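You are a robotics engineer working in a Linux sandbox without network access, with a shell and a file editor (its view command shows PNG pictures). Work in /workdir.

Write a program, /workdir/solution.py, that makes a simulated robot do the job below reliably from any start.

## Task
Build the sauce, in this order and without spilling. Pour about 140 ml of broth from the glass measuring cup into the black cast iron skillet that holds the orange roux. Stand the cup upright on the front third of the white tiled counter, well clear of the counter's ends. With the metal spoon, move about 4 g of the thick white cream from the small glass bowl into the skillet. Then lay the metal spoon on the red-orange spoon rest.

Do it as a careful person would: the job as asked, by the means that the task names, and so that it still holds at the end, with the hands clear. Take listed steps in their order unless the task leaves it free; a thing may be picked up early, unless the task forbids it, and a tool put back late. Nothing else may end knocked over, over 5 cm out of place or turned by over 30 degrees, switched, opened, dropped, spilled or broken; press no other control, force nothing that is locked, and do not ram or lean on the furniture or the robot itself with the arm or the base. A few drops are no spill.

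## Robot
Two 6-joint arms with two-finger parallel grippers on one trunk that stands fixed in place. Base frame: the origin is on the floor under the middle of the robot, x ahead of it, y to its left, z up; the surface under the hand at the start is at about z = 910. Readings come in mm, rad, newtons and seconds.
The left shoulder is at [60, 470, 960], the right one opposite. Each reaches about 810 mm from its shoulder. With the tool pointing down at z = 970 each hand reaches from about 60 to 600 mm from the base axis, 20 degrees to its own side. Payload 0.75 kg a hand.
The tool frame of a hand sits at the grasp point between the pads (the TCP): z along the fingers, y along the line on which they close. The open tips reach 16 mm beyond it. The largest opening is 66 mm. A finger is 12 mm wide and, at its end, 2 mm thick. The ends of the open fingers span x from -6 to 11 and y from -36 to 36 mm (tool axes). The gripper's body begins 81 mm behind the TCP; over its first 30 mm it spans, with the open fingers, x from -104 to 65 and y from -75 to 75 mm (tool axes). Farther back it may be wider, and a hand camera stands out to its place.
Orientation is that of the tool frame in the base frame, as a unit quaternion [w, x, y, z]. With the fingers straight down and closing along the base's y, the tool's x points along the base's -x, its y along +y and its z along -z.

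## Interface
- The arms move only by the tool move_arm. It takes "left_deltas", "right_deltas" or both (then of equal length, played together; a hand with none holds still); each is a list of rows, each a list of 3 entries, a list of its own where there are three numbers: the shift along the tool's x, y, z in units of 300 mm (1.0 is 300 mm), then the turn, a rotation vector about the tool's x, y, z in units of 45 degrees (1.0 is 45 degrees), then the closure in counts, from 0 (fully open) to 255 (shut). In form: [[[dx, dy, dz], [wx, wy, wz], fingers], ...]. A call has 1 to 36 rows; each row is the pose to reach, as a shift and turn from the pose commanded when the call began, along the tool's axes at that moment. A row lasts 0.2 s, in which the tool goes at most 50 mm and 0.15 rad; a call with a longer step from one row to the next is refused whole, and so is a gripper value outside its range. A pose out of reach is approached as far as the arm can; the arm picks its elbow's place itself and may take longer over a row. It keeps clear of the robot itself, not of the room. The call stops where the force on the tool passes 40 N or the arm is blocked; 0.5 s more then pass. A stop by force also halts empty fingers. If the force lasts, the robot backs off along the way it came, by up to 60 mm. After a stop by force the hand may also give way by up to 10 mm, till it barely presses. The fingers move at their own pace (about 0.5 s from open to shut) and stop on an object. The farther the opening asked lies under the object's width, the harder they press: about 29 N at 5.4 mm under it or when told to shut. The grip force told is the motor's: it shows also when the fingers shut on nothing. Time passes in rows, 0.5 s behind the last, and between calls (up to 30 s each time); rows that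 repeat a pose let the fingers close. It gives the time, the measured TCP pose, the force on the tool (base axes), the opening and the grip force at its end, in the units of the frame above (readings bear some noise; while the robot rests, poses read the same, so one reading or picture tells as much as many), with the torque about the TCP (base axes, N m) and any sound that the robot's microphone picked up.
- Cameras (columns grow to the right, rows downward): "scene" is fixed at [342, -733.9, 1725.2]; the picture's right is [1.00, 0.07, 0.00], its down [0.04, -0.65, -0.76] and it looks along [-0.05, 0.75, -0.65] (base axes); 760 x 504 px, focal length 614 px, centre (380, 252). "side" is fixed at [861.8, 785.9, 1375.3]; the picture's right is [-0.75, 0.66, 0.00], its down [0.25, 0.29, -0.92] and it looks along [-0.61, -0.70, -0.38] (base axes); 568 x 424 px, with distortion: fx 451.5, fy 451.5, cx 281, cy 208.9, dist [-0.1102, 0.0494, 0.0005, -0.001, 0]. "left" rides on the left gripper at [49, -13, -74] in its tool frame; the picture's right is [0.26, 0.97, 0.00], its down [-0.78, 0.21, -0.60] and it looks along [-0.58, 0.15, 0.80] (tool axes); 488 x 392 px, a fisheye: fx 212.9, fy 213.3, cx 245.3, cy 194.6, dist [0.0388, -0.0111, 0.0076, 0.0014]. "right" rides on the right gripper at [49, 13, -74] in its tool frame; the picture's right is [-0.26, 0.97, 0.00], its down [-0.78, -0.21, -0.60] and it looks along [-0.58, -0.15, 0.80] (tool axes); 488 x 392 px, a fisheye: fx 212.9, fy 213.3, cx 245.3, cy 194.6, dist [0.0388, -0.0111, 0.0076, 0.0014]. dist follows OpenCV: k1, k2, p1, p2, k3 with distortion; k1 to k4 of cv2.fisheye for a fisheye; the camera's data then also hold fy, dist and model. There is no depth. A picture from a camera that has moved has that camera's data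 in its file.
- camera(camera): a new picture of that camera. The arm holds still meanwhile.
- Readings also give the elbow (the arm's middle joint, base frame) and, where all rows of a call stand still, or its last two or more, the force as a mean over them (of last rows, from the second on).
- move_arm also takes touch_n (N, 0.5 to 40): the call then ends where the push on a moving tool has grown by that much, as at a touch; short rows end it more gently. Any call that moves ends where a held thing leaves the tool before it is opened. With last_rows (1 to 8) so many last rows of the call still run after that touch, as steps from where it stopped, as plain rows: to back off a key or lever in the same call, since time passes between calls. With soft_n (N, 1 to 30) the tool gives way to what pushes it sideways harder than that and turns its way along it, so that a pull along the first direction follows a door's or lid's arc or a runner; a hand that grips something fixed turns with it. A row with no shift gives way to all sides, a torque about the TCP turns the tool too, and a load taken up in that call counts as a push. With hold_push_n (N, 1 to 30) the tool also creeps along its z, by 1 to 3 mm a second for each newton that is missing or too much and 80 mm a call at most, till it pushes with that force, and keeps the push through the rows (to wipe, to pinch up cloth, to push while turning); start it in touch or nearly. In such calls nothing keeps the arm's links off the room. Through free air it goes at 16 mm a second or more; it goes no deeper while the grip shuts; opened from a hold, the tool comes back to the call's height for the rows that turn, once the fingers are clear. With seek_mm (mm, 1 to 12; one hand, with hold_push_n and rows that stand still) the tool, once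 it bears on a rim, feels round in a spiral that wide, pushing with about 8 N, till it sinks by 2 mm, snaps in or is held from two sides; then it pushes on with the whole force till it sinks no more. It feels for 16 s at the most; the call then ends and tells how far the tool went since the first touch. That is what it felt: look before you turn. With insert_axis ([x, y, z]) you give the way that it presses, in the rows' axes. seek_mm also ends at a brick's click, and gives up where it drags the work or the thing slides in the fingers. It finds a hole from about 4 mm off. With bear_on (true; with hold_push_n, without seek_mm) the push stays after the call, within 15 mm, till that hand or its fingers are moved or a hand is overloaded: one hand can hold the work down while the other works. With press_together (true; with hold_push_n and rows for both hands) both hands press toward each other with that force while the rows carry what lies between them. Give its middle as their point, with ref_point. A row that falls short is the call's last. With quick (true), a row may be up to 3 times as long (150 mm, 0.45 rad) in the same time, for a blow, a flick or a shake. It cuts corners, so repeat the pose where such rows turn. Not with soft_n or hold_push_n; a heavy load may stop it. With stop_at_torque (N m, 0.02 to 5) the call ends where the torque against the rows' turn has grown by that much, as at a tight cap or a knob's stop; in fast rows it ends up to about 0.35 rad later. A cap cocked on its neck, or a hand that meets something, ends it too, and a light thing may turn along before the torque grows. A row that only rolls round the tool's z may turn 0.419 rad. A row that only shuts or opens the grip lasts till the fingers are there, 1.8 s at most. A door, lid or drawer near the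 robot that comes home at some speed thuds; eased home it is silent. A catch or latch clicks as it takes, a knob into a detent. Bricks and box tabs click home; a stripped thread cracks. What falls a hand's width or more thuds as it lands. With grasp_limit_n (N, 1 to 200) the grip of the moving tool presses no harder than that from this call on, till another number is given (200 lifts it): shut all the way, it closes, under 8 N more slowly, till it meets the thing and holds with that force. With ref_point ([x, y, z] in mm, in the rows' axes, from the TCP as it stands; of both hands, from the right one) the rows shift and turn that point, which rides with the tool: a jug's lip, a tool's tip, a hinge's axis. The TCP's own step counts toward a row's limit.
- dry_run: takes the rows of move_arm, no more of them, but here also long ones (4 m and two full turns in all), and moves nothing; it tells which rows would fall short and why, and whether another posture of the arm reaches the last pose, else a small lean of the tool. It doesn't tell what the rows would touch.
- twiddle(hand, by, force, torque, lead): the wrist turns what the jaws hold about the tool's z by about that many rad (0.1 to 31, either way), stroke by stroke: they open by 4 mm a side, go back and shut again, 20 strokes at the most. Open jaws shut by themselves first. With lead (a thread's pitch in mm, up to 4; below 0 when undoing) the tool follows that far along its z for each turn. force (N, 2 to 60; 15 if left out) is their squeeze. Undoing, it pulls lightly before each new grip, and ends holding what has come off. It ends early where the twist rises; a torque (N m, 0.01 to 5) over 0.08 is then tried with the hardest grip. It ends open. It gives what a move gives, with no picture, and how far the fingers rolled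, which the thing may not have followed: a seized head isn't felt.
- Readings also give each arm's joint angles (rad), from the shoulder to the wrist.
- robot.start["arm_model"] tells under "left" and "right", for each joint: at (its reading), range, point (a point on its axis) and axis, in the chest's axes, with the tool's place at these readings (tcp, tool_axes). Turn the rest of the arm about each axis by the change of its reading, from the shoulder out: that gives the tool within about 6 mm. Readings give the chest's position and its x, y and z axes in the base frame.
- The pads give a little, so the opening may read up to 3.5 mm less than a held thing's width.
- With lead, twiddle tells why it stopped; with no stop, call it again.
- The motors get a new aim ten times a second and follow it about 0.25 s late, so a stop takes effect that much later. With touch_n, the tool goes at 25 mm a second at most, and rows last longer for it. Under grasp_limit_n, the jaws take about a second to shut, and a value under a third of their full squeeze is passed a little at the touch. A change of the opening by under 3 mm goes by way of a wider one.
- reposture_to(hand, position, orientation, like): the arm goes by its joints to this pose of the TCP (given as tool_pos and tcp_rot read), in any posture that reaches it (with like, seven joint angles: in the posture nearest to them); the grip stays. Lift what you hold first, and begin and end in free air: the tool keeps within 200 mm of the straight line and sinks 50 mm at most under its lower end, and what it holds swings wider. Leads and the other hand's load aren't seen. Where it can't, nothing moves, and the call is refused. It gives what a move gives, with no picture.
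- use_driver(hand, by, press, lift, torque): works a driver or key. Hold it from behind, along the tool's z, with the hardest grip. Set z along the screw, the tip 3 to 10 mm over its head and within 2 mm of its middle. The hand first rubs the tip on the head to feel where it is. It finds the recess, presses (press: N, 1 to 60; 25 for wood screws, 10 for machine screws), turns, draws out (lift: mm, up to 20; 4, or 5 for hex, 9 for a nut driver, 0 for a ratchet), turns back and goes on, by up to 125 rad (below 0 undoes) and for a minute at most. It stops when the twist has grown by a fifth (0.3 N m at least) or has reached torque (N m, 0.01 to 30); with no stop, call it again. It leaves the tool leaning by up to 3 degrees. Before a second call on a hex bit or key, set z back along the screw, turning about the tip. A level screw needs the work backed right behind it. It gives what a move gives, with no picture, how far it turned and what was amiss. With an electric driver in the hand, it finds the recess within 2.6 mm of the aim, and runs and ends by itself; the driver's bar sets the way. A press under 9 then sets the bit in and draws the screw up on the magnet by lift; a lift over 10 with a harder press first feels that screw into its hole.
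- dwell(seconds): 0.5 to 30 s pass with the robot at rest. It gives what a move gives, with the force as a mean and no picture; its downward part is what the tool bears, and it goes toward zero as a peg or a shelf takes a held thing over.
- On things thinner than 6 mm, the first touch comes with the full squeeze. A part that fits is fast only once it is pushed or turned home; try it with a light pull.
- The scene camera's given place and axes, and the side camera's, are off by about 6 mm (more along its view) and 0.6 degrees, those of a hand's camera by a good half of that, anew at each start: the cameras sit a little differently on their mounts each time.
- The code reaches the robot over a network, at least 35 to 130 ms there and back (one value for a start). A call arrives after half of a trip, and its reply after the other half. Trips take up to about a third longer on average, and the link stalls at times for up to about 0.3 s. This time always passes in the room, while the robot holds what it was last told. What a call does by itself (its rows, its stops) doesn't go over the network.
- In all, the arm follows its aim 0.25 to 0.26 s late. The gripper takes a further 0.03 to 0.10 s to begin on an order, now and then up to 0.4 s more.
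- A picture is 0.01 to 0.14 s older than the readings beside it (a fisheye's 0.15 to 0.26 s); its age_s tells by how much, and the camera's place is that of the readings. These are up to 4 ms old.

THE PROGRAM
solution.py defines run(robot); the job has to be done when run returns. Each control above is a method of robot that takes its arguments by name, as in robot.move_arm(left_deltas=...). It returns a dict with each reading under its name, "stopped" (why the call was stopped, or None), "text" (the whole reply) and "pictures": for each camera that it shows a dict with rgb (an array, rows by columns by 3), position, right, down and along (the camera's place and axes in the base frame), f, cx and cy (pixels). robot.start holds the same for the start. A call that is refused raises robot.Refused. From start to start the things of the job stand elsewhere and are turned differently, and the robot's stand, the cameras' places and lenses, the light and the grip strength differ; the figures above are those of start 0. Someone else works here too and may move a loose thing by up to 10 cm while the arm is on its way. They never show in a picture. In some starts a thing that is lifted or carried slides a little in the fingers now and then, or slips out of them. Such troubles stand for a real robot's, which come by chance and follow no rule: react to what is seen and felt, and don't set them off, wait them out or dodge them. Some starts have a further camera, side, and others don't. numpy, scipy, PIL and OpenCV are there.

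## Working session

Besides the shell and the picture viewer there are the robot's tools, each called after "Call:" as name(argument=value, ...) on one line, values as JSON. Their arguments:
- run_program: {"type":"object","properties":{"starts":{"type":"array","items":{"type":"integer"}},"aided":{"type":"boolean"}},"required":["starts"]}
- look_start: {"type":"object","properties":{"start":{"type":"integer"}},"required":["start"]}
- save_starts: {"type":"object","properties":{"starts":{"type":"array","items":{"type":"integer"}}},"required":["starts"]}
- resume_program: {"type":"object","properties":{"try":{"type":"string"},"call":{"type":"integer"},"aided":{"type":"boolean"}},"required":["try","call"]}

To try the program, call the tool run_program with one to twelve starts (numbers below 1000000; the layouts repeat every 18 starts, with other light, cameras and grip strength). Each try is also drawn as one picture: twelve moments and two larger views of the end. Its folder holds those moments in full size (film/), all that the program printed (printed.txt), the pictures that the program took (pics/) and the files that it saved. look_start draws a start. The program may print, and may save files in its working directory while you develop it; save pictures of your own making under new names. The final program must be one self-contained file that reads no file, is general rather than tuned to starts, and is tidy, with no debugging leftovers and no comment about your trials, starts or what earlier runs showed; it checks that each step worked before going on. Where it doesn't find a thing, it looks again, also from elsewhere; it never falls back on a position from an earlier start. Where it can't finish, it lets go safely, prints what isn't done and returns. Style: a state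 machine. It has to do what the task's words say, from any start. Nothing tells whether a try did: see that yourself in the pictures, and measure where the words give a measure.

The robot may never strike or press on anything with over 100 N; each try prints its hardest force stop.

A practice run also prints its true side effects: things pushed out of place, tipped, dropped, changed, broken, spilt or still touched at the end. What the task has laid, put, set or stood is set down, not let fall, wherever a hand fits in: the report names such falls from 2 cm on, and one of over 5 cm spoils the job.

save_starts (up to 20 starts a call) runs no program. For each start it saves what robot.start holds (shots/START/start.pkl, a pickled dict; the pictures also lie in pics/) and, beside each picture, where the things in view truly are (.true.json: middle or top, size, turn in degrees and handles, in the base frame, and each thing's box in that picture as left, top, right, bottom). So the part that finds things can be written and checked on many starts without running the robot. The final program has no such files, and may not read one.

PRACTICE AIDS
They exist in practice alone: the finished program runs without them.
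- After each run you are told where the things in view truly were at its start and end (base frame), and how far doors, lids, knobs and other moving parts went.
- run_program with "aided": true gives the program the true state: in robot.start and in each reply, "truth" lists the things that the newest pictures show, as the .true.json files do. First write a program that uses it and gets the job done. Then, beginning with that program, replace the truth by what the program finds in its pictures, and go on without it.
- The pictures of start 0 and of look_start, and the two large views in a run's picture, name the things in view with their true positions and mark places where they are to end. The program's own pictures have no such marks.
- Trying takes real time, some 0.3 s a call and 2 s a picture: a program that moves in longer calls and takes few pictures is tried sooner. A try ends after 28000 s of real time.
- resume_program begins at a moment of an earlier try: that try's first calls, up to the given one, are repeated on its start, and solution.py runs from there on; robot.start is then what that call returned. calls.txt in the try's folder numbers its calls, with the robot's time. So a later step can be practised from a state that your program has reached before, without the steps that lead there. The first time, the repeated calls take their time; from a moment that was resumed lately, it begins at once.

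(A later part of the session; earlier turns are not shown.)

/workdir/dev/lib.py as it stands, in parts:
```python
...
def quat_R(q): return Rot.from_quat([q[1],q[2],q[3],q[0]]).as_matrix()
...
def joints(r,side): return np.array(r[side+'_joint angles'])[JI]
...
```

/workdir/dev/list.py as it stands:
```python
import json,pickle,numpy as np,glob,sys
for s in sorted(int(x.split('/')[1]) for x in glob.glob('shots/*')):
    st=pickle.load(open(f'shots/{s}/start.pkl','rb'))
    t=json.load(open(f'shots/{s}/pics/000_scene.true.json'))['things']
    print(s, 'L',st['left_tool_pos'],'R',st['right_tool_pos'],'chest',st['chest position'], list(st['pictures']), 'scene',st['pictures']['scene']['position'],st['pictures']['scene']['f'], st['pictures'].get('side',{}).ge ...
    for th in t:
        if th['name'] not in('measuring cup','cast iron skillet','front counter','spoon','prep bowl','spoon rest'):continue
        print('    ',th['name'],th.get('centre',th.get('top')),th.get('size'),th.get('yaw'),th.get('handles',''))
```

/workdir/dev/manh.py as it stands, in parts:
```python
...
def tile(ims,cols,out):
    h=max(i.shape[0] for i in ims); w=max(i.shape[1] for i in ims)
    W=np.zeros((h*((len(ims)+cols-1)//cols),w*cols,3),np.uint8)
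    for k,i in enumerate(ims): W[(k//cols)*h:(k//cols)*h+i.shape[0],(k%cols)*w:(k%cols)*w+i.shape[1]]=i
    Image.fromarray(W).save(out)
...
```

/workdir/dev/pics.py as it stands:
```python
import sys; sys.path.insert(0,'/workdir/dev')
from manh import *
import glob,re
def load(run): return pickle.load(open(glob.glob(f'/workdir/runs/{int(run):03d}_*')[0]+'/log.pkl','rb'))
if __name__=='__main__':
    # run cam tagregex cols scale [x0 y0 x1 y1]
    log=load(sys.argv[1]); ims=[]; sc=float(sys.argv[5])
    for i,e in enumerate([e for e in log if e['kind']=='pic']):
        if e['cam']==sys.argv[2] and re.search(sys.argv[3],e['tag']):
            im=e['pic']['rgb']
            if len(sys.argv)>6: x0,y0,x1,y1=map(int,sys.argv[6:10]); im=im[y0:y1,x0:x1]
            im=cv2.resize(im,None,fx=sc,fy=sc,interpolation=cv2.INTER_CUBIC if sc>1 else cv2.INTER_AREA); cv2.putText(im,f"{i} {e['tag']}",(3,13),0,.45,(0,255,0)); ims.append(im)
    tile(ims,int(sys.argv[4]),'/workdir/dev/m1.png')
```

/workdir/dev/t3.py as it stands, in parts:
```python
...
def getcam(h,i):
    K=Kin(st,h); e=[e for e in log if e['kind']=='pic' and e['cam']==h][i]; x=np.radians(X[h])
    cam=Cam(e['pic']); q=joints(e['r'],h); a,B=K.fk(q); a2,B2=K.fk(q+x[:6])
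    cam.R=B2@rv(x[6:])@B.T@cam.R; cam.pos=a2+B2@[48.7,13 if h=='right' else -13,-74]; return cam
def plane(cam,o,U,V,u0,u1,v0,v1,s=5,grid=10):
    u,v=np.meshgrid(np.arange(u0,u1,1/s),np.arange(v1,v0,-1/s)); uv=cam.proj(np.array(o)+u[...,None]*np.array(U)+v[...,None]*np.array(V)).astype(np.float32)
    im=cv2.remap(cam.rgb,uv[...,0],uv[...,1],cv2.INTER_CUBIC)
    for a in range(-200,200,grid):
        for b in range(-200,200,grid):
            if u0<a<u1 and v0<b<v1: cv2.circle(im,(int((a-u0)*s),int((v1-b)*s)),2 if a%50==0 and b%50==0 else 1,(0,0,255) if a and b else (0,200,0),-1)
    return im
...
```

View /workdir/dev/m1.png

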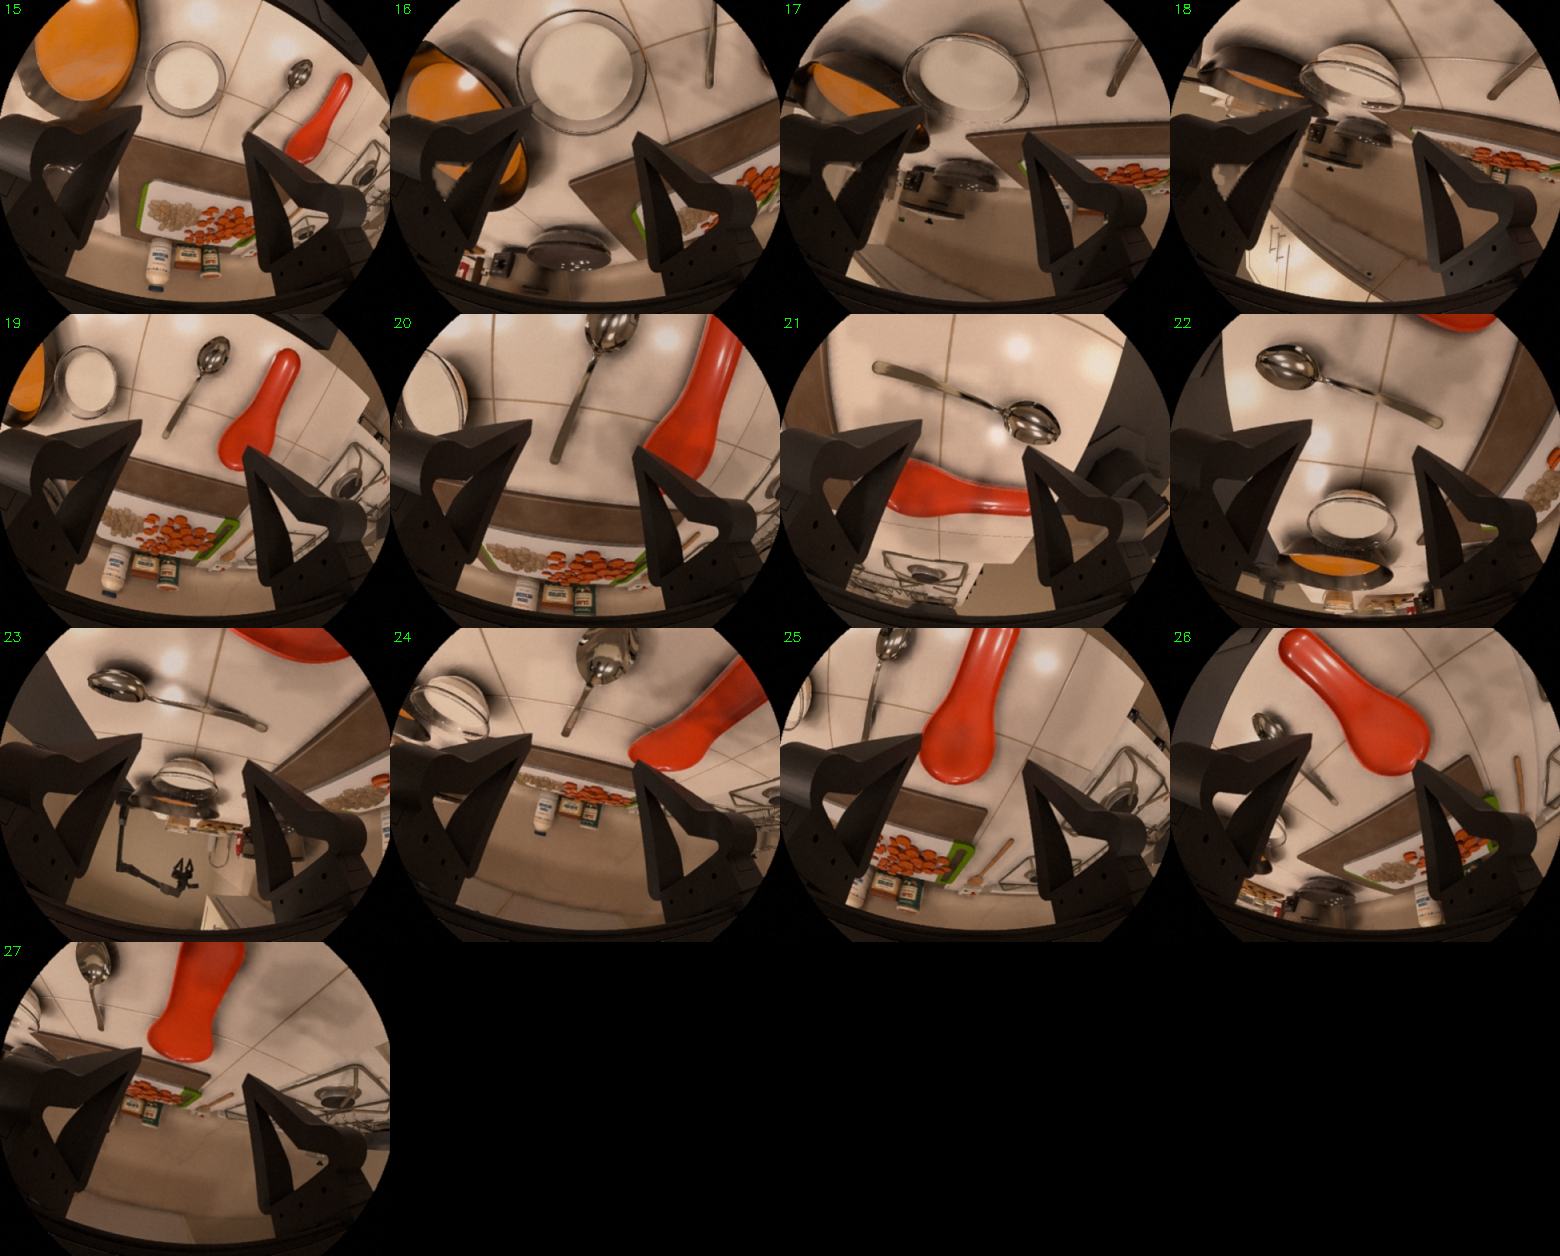

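```bash
cd /workdir; cat > dev/t5.py <<'E'
from t3 import *
c=np.array([380,210,910.]); X_=np.array([1,0,0]);Y=np.array([0,1,0])
ims=[]
for z in (30,):
  for i in (1,2,3): ims.append(plane(getcam('left',i),c+[0,0,z],X_,Y,-65,65,-65,65,s=4))
for i in (1,2,3): ims.append(plane(getcam('left',i),c+[0,0,43],X_,Y,-65,65,-65,65,s=4))
tile(ims,3,'dev/m1.png')
c=np.array([360,485,910.])
ims=[plane(getcam('left',i),c+[0,0,12],X_,Y,-125,125,-60,60,s=3) for i in (4,10,11,12)]
tile(ims,2,'dev/m2.png')
for i in (1,2,3): print(getcam('left',i).pos)
E
python3 dev/t5.py; python3 dev/list.py 2>/dev/null | head -40
```

```text
[ 357.47500097  229.17846723 1092.73336717]
[ 295.64071565  292.21637812 1047.02673132]
[ 258.96142889  330.71151976 1009.87975984]
0 L [273.5, 225.8, 1165.0] R [300.5, -470.0, 1158.1] chest [-0.0, 0.1, 960.0] ['scene', 'right', 'left', 'side'] scene [ 342.  -733.9 1725.2] 614.5 [ 861.8  785.9 1375.3]
     measuring cup [370.0, -210.0, 959.0] [128.0, 99.0, 97.0] -135.0 [[329.0, -251.0, 965.0]]
     cast iron skillet [315.0, -35.0, 935.0] [386.0, 254.0, 50.0] -135.0 [[222.0, -128.0, 951.0]]
     front counter [350.0, -120.0, 910.0] [1240.0, 230.0] -90.0 
     spoon [343.0, 369.0, 919.0] [189.0, 39.0, 18.0] 171.0 [[369.0, 365.0, 918.0]]
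     prep bowl [380.0, 210.0, 932.0] [114.0, 111.0, 44.0] -90.0 
     spoon rest [360.0, 485.0, 917.0] [98.0, 230.0, 14.0] -90.0 
1 L [289.9, 301.7, 1165.8] R [300.3, -470.2, 1158.8] chest [-0.1, 0.1, 960.1] ['scene', 'right', 'left', 'side'] scene [-118.5  727.9 1692.1] 545.8 [ 316.9 1638.4 1793.1]
     measuring cup [370.0, -210.0, 959.0] [128.0, 99.0, 97.0] -135.0 [[329.0, -251.0, 965.0]]
     cast iron skillet [315.0, -35.0, 935.0] [386.0, 254.0, 50.0] -135.0 [[222.0, -128.0, 951.0]]
     front counter [350.0, -120.0, 910.0] [1240.0, 230.0] -90.0 
     spoon [368.0, 381.0, 919.0] [189.0, 39.0, 18.0] -3.0 [[342.0, 382.0, 918.0]]
     prep bowl [380.0, 210.0, 932.0] [114.0, 111.0, 44.0] -90.0 
     spoon rest [373.0, 498.0, 917.0] [98.0, 230.0, 14.0] 90.0 
2 L [298.7, 293.0, 1165.6] R [300.7, -470.1, 1158.4] chest [0.0, 0.1, 960.0] ['scene', 'right', 'left', 'side'] scene [ 365.8 -655.8 1824.8] 632.1 [-832.2  667.4 1586.3]
     measuring cup [370.0, -160.0, 959.0] [128.0, 99.0, 97.0] -135.0 [[329.0, -201.0, 965.0]]
     cast iron skillet [315.0, 15.0, 935.0] [386.0, 254.0, 50.0] -135.0 [[222.0, -78.0, 951.0]]
     front counter [350.0, -70.0, 910.0] [1240.0, 230.0] -90.0 
     spoon [340.0, 390.0, 919.0] [189.0, 39.0, 18.0] -90.0 [[340.0, 416.0, 918.0]]
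     prep bowl [380.0, 260.0, 932.0] [114.0, 111.0, 44.0] -90.0 
     spoon rest [423.0, 471.0, 917.0] [98.0, 230.0, 14.0] -1.0 
3 L [254.8, 139.5, 1165.1] R [300.4, -469.8, 1158.6] chest [0.2, 0.0, 960.1] ['scene', 'right', 'left', 'side'] scene [ 317.4  844.7 1580.7] 498.8 [ 695.  -835.8 1411.9]
     measuring cup [420.0, -260.0, 959.0] [128.0, 99.0, 97.0] -135.0 [[379.0, -301.0, 965.0]]
     cast iron skillet [365.0, -85.0, 935.0] [386.0, 254.0, 50.0] -135.0 [[272.0, -178.0, 951.0]]
     front counter [400.0, -170.0, 910.0] [1240.0, 230.0] -90.0 
     spoon [447.0, 331.0, 919.0] [189.0, 39.0, 18.0] -166.0 [[473.0, 338.0, 918.0]]
     prep bowl [430.0, 160.0, 932.0] [114.0, 111.0, 44.0] -90.0 
     spoon rest [410.0, 435.0, 917.0] [98.0, 230.0, 14.0] -90.0 
4 L [307.8, 284.5, 1165.9] R [300.5, -470.8, 1157.9] chest [-0.0, -0.0, 960.2] ['scene', 'right', 'left', 'side'] scene [ 418.5 -767.3 1677.2] 674.4 [ 504.2 1049.3 1398.4]
     measuring cup [370.0, -210.0, 959.0] [128.0, 99.0, 97.0] -135.0 [[329.0, -251.0, 965.0]]
     cast iron skillet [315.0, -35.0, 935.0] [386.0, 254.0, 50.0] -135.0 [[222.0, -128.0, 951.0]]
     front counter [350.0, -120.0, 910.0] [1240.0, 230.0] -90.0 
     spoon [297.0, 334.0, 919.0] [189.0, 39.0, 18.0] 4.0 [[271.0, 332.0, 918.0]]
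     prep bowl [380.0, 210.0, 932.0] [114.0, 111.0, 44.0] -90.0 
     spoon rest [385.0, 520.0, 917.0] [98.0, 230.0, 14.0] 137.0 
5 L [263.0, 122.1, 1164.8] R [263.7, -121.5, 1164.9] chest [0.0, 0.0, 959.9] ['scene', 'right', 'left', 'side'] scene [ 209.8  817.7 1572.1] 505.2 [ 749.8 -773.1 1241.1]
     measuring cup [370.0, -310.0, 959.0] [128.0, 99.0, 97.0] -135.0 [[329.0, -351.0, 965.0]]
     cast iron skillet [315.0, -135.0, 935.0] [386.0, 254.0, 50.0] -135.0 [[222.0, -228.0, 951.0]]
     front counter [350.0, -220.0, 910.0] [1240.0, 230.0] -90.0 
     spoon [346.0, 224.0, 919.0] [189.0, 39.0, 18.0] 4.0 [[320.0, 222.0, 918.0]]
```

View /workdir/dev/m1.png

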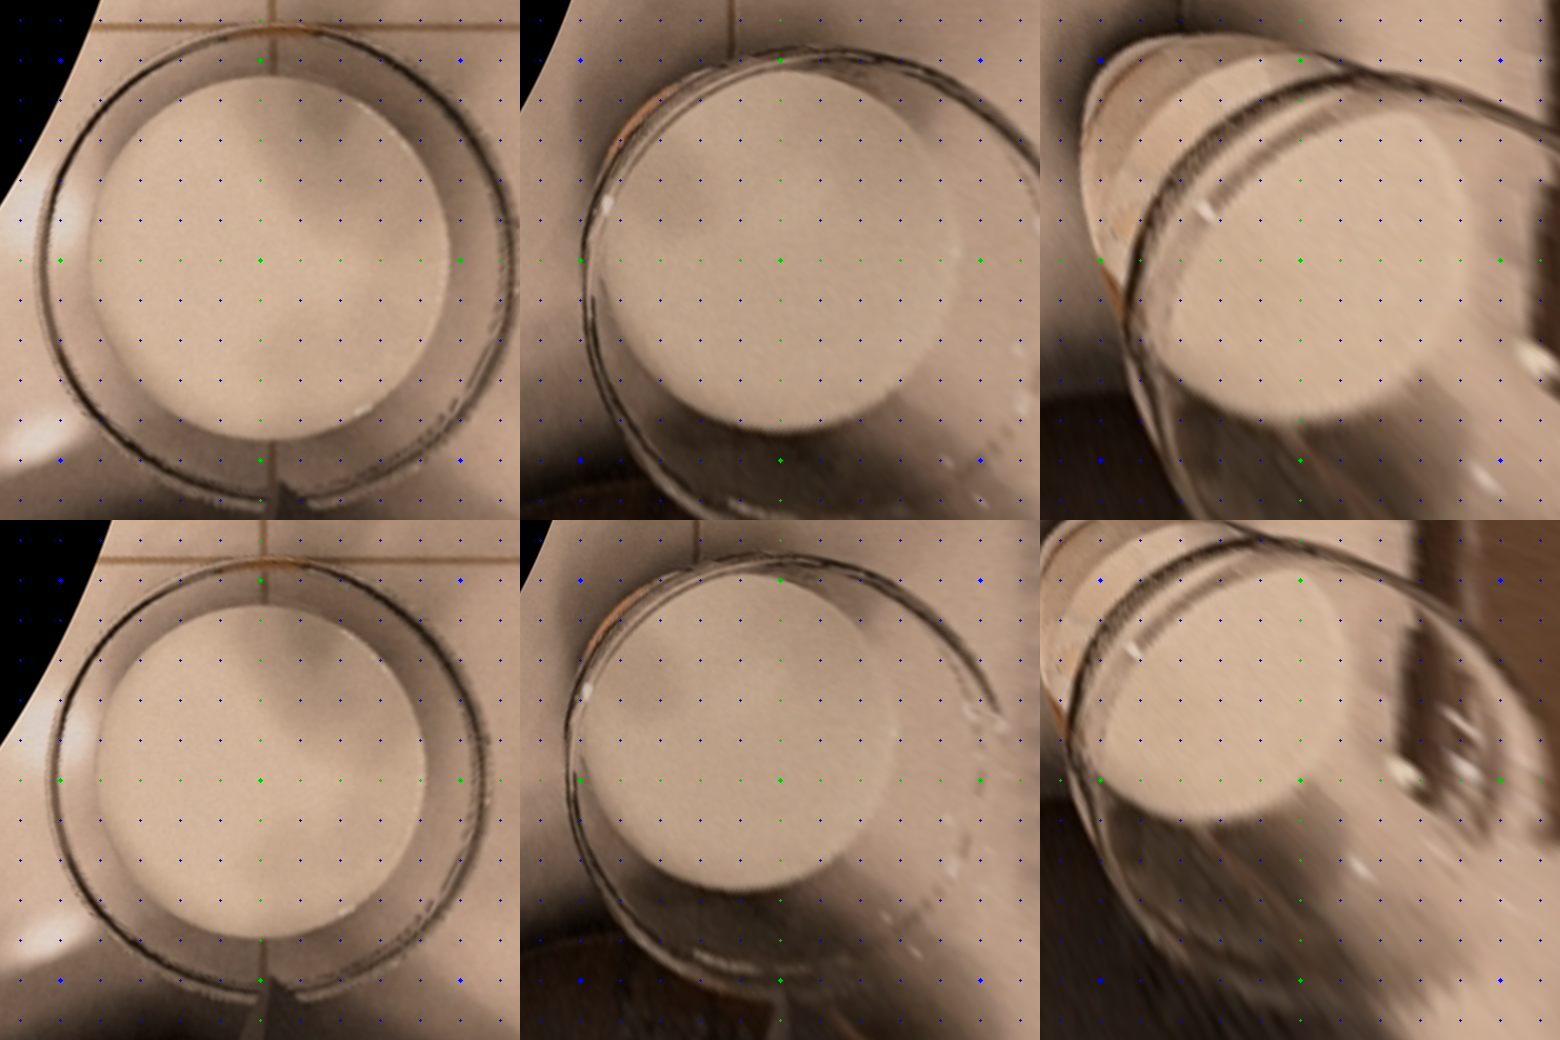

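View /workdir/dev/m2.png

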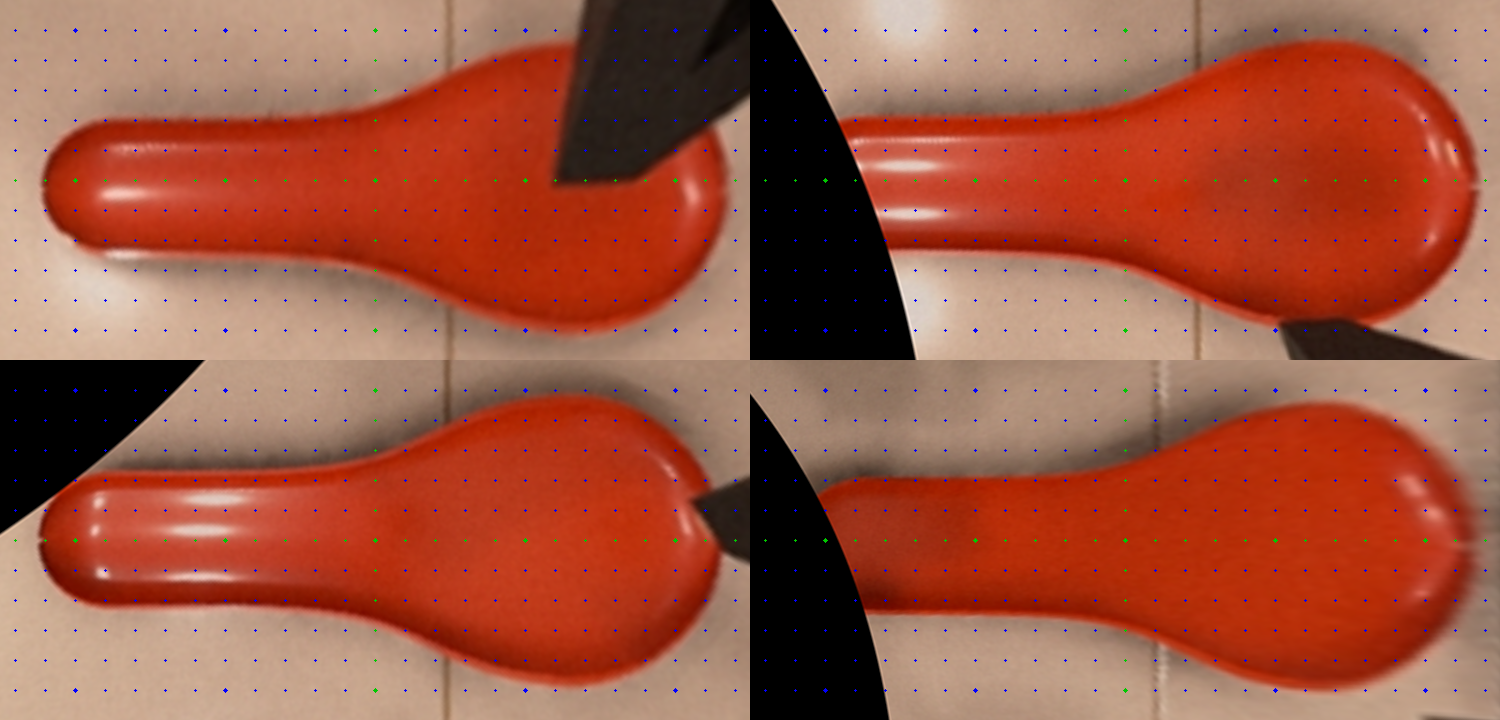

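```bash
cd /workdir; cat > dev/t6.py <<'E'
from pics import *
for run in (3,):
    log=load(run)
    for side in('left','right'):
        K=Kin(START,side); prev=joints(START,side); print(run,side)
        for e in log:
            if e['kind']!='move' or e['side']!=side: continue
            q=K.ik(np.array(e['r'][side+'_tool_pos']),quat_R(e['r'][side+'_tcp_rot']),joints(e['r'],side))[0]
            qc=e['qc'] if 'qc' in e else K.ik(*e['cmd'],q)[0]
            p,R,J,P=K.fk(q,True)
            print(np.round(q,2),'move',np.round((qc-prev),2),'lag',np.round((q-qc)*1000).astype(int),'Jz',np.round(J[2]).astype(int),e['r'][side+'_force'])
            prev=qc
E
python3 dev/t6.py; cat runs/006*/printed.txt | cut -c1-260
```

```text
3 left
[0.66 0.17 1.17 0.   1.81 0.65] move [ 0.13  0.33 -0.22  0.   -0.12  0.13] lag [-7  0 -4  1 15 -9] Jz [   0 -399 -290    0    2    0] [-11.5, 9.3, -7.1]
[ 0.66  0.24  1.39 -0.    1.5  -0.13] move [-0.01  0.08  0.22 -0.   -0.3  -0.79] lag [ 1 -8 -2 -3  1 -1] Jz [   0 -430 -301   -1   -2    0] [2.3, -3.1, 6.9]
[ 0.58 -0.27  2.14  0.18  0.7  -0.31] move [-0.08 -0.53  0.75  0.19 -0.8  -0.19] lag [  5  19  -6 -10   3  12] Jz [   0 -375 -396   22 -106    0] [10.1, -8.3, 3.3]
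[ 0.45 -0.52  2.54  0.96  0.34 -1.13] move [-0.12 -0.25  0.4   0.77 -0.36 -0.81] lag [-1 10 -7 -1 11 -3] Jz [   0 -326 -424   49  -68    0] [9.0, -6.3, 2.4]
[ 0.29 -0.15  1.61  0.01  1.68  0.28] move [-0.16  0.39 -0.95 -0.96  1.35  1.42] lag [  0 -12  14   9  -9  -7] Jz [   0 -313 -299    2   -1    0] [-10.8, 1.7, -9.2]
[ 0.28 -0.05  1.84  0.    1.34  0.12] move [-0.01  0.1   0.25 -0.   -0.35 -0.17] lag [ 3 -5 -7  2  3 -1] Jz [   0 -340 -294    0   -2    0] [0.8, -2.5, 7.3]
[ 0.27 -0.13  1.96  0.01  1.33  1.68] move [-0.01 -0.1   0.12  0.   -0.01  1.56] lag [ 0 20 -8  5  5 -9] Jz [   0 -308 -286    1    4    0] [13.2, -4.9, 1.8]
[ 0.37 -0.05  1.85  0.    1.34 -1.36] move [ 0.1   0.1  -0.11 -0.    0.01 -3.04] lag [-6 -5  3  3  2 -3] Jz [   0 -337 -292    0    0    0] [-10.5, 5.2, -5.1]
[-0.12 -0.    1.9   0.59  1.45 -1.99] move [-0.5   0.05  0.06  0.59  0.11 -0.64] lag [-2 -7 -4  2  3 -5] Jz [   0 -312 -254  105   45    0] [-1.5, -1.4, 2.8]
[ 0.43 -0.67  2.51 -0.29  0.65  0.44] move [ 0.56 -0.69  0.61 -0.89 -0.79  2.45] lag [-10  11  -9  13   1 -16] Jz [   0 -272 -412  -33 -115    0] [11.9, -1.5, 1.1]
[-0.09 -0.17  1.83  0.01  1.48 -0.09] move [-0.53  0.52 -0.7   0.3   0.83 -0.55] lag [-2 -9 10 11 -6 -3] Jz [   0 -308 -300    2   -1    0] [-10.8, -2.3, -7.1]
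[-0.05 -0.15  1.8   0.01  1.48 -1.1 ] move [ 0.05  0.02 -0.02 -0.    0.   -1.  ] lag [-8 -6  4  9  3 -5] Jz [   0 -314 -299    2    0    0] [-10.1, 0.6, -5.9]
[-0.27 -0.88  2.54  0.25  0.82 -0.38] move [-0.23 -0.75  0.75  0.24 -0.66  0.71] lag [ 2 11 -3 11  4 -5] Jz [   0 -228 -420   36 -117    0] [8.4, 0.9, 5.9]
3 right
[ 0.68  0.21  1.01 -0.    1.93  0.68] move [ 0.68  0.54 -0.57 -0.    0.02  0.68] lag [ 4  6 -6 -3  2  3] Jz [   0 -402 -281   -1    1    0] [-13.3, -10.8, -12.6]
[ 0.67  0.25  0.95 -0.01  1.95 -0.11] move [-0.01  0.04 -0.06 -0.    0.02 -0.8 ] lag [  7   2  -3 -10   5   7] Jz [   0 -409 -279   -2    1    0] [-15.0, -10.3, -12.4]
[ 0.67  0.25  1.17 -0.01  1.74 -0.11] move [ 0.   -0.02  0.23 -0.   -0.21  0.  ] lag [  4  21 -12 -10   9   4] Jz [   0 -424 -293   -2    4    0] [8.8, 6.6, 6.3]
[ 0.7   0.25  1.16 -0.01  1.74 -0.87] move [ 0.03  0.02 -0.03 -0.    0.01 -0.76] lag [ 2 -2 12 -9 -3  7] Jz [   0 -426 -295   -2    2    0] [-8.7, -7.6, -4.3]
[ 0.63 -0.16  1.68  0.05  1.31 -0.17] move [-0.07 -0.44  0.53  0.06 -0.44  0.71] lag [  6  27 -11  -8  11   2] Jz [   0 -373 -362    9  -62    0] [10.6, 8.1, 7.0]
[ 0.55 -0.51  2.16  0.19  0.83 -0.32] move [-0.08 -0.34  0.48  0.15 -0.47 -0.16] lag [ 11  14  -3 -20   1  16] Jz [   0 -327 -422   28 -120    0] [7.3, 6.5, 5.3]
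[ 0.44 -0.7   2.48  0.59  0.52 -0.74] move [-0.1  -0.19  0.33  0.39 -0.32 -0.41] lag [  2  13  -6 -10   7   5] Jz [   0 -297 -445   54 -120    0] [9.1, 5.3, 3.7]
[ 0.34 -0.77  2.69  1.26  0.43 -1.45] move [-0.09 -0.06  0.21  0.66 -0.1  -0.69] lag [ -6  13  -8   0   9 -11] Jz [   0 -279 -444   74  -23    0] [8.5, 5.3, 2.7]
[ 0.55 -0.78  2.69  0.82  0.2  -0.87] move [ 0.85  0.23 -0.18 -2.47  0.35  3.03] lag [ -653  -221   179  2029  -575 -2472] Jz [   0 -290 -458   27 -112    0] [1.3, 3.6, -3.7]
[ 0.58 -0.78  2.69  0.62  0.17 -0.66] move [ 0.15  0.29 -0.3   0.17  0.42  0.17] lag [ -768  -510   482  1661 -1020 -2425] Jz [   0 -291 -459   18 -140    0] [1.8, 2.0, -3.5]
[ 0.63 -0.52  2.18  0.04  0.81 -0.07] move [-0.35  0.07 -0.38  0.58  0.06 -0.67] lag [ -365  -327   352   496  -435 -1160] Jz [   0 -326 -424    5 -125    0] [-6.1, -6.7, -6.5]
[ 0.74 -0.28  1.85 -0.12  1.18  0.42] move [-0.14  0.23 -0.35  0.22  0.3   0.11] lag [-119 -311  374  126 -363 -777] Jz [   0 -351 -377  -22  -76    0] [-6.8, -7.5, -8.0]
[ 0.26 -0.    1.62  0.58  1.49 -1.82] move [-0.48 -0.19  0.32  0.69 -0.33 -2.23] lag [-117  162 -169  135  278 -789] Jz [   0 -365 -306  108   -3    0] [-12.7, -2.4, -5.7]
[ 0.01  0.19  1.69  0.93  1.65 -2.18] move [-0.33 -0.09  0.41  0.61 -0.1  -0.69] lag [ -31  445 -512 -119  533 -457] Jz [   0 -350 -236  153   68    0] [-0.1, 2.1, 3.9]
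[ 0.65 -0.    1.22  0.01  1.77 -0.82] move [ 0.62  0.52 -1.34 -1.05  0.91  1.6 ] lag [ -18 -268  363    5 -250 -704] Jz [   0 -371 -312    1  -31    0] [-10.3, -8.6, -11.4]
[-0.1   0.1   1.15  0.11  1.79 -0.77] move [-0.67 -0.61  0.73  0.   -0.12  0.12] lag [-102  435 -428  114 -113 -767] Jz [   0 -393 -305   21  -21    0] [-10.3, 1.4, -6.7]
t=18.9 r aim [ 343.3 -236.7 1044.4] err [ -0.    1.8 -20.1] rot [-1.8  2.2  0.1] lag [  5  34  23 -18  -5   9] F [2.9, 3.1, -16.5] T [-0.05, -0.09, 0.0] w 4.9 g 32.2 q [ 0.64 -0.27  2.07  0.15  0.81 -0.13] 
t=20.0 r aim [ 343.3 -236.7 1044.4] err [-0.5  1.6 -2.9] rot [-0.5  0.7  0.1] lag [  9  40  15 -19   6  13] F [2.4, 2.4, -16.3] T [0.09, 0.01, -0.09] w 4.9 g 32.0 q [ 0.64 -0.3   2.06  0.15  0.83 -0.13] 
t=20.9 r aim [ 343.3 -236.7 1044.4] err [ 0.5 -0.6  3.4] rot [ 0.1 -0.3  0. ] lag [  7  35  10 -20  10  10] F [9.5, 6.6, -6.0] T [-0.31, 0.58, 0.07] w 4.9 g 32.2 q [ 0.63 -0.32  2.06  0.15  0.82 -0.14] 
lift {'centre': [372.0, -207.0, 1050.0], 'yaw': -135.0, 'tilt': 2, 'foot_top_z': [999.0, 1101.0], 'handles': [[331.0, -247.0, 1059.0]]}
t=31.2 r aim [ 301.8 -101.2 1048. ] err [-0.5 -2.9 14. ] rot [ 1.7 -1.1  0.1] lag [  5   6  18 -16   0   7] F [-7.9, -12.3, -12.2] T [0.05, 0.09, 0.01] w 4.9 g 32.3 q [ 0.96  0.09  1.48  0.08  1.31 -0.06] 
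20 {'centre': [319.0, -67.0, 1051.0], 'yaw': -118.0, 'tilt': 21, 'foot_top_z': [982.0, 1119.0], 'handles': [[295.0, -112.0, 1077.0]]}
t=35.3 r aim [ 301.4 -101.9 1054.2] err [-0.2 -2.4 12.8] rot [ 1.8 -0.8  0.2] lag [  3   9  18 -11  -1   3] F [-8.1, -13.0, -13.3] T [0.03, 0.04, 0.01] w 4.6 g 32.1 q [ 0.96  0.16  1.35  0.07  1.47 -0.06] 
26 {'centre': [319.0, -68.0, 1052.0], 'yaw': -118.0, 'tilt': 27, 'foot_top_z': [979.0, 1124.0], 'handles': [[296.0, -111.0, 1083.0]]}
t=39.3 r aim [ 301.6 -101.5 1059.5] err [ 1.  -1.8 13.3] rot [ 1.9 -1.1  0.1] lag [  4  12  12 -16  -2   6] F [-9.1, -14.3, -13.7] T [0.06, 0.08, 0.06] w 4.6 g 32.1 q [ 0.97  0.25  1.21  0.06  1.63 -0.05] 
32 {'centre': [320.0, -68.0, 1054.0], 'yaw': -119.0, 'tilt': 33, 'foot_top_z': [978.0, 1130.0], 'handles': [[298.0, -108.0, 1090.0]]}
t=43.5 r aim [ 302.4 -100.1 1063.9] err [ 0.4 -2.  13.6] rot [ 1.9 -0.7  0.3] lag [  2  13   8 -11   4   1] F [-10.4, -14.7, -13.6] T [0.1, 0.0, -0.03] w 4.6 g 32.0 q [ 0.97  0.34  1.05  0.05  1.79 -0.05] 
38 {'centre': [318.0, -69.0, 1055.0], 'yaw': -118.0, 'tilt': 39, 'foot_top_z': [977.0, 1133.0], 'handles': [[299.0, -105.0, 1096.0]]}
t=47.1 r aim [ 303.3  -98.5 1066.4] err [ 0.9 -0.4 13.2] rot [ 1.9 -0.6  0.4] lag [  3  22  -6 -11   9   2] F [-11.1, -16.6, -14.9] T [0.05, -0.12, 0.01] w 4.6 g 32.7 q [ 0.98  0.42  0.93  0.05  1.91 -0.05] 
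42 {'centre': [319.0, -67.0, 1055.0], 'yaw': -118.0, 'tilt': 43, 'foot_top_z': [976.0, 1134.0], 'handles': [[301.0, -100.0, 1098.0]]}
t=50.4 r aim [ 304.1  -97.  1067.9] err [ 0.8 -1.6 13.4] rot [ 2.2 -0.6  0.4] lag [ 1 16  4 -8  3 -1] F [-1.4, -1.5, -3.1] T [-0.36, 0.32, 0.07] w 4.6 g 32.0 q [ 0.98  0.47  0.84  0.05  1.99 -0.06] 
45 {'centre': [319.0, -67.0, 1055.0], 'yaw': -118.0, 'tilt': 46, 'foot_top_z': [975.0, 1135.0], 'handles': [[303.0, -99.0, 1100.0]]}
{'centre': [319.0, -67.0, 1054.0], 'yaw': -118.0, 'tilt': 46, 'foot_top_z': [974.0, 1134.0], 'handles': [[303.0, -98.0, 1099.0]]}
t=62.8 r aim [ 307.2  -91.1 1022.4] err [2.8 1.6 1. ] rot [ 0.1 -0.1 -0.2] lag [  6  46   6 -19   5  13] F [9.9, 13.3, -3.9] T [-0.44, 0.22, -0.01] w 4.6 g 32.0 q [ 0.95 -0.01  1.82  0.15  0.75 -0.12] 
t=67.0 r aim [ 343.3 -236.7 1044.4] err [2.2 0.9 7.9] rot [ 0.8 -1.2  0. ] lag [  7  30   6 -18  -1   9] F [12.8, 9.1, -2.6] T [0.01, -0.15, -0.03] w 4.6 g 31.6 q [ 0.63 -0.32  2.05  0.16  0.81 -0.14] 
t=70.2 r aim [ 343.3 -236.7  969.4] err [ 2.9 -0.2 18.5] rot [ 1.8 -2.1 -0.3] lag [  2   0   5 -14   7   9] F [-1.0, -0.1, 3.1] T [-0.42, 0.48, 0.08] w 4.6 g 32.2 q [ 0.63 -0.27  2.24  0.2   0.55 -0.19] 
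t=73.0 r aim [ 343.3 -236.7  939.4] err [ 4.7 -0.1 19.3] rot [ 1.6 -2.  -0.2] lag [ -1  -1   0 -12  17   2] F [0.2, -0.7, 2.3] T [-0.39, 0.49, 0.09] w 4.6 g 31.6 q [ 0.62 -0.22  2.3   0.23  0.45 -0.23] 
down {'centre': [376.0, -207.0, 962.0], 'yaw': -136.0, 'tilt': 0, 'foot_top_z': [913.0, 1011.0], 'handles': [[335.0, -247.0, 969.0]]}
t=74.7 r aim [ 343.3 -236.7  939.4] err [ 7.2  0.6 20.5] rot [ 1.9 -2.7 -0.8] lag [  1   0   0 -29   1  26] F [0.9, 1.1, -0.3] T [0.09, -0.28, -0.05] w 32.7 g 0.1 q [ 0.63 -0.22  2.3   0.22  0.43 -0.21] 
wall 600.261801481247
```

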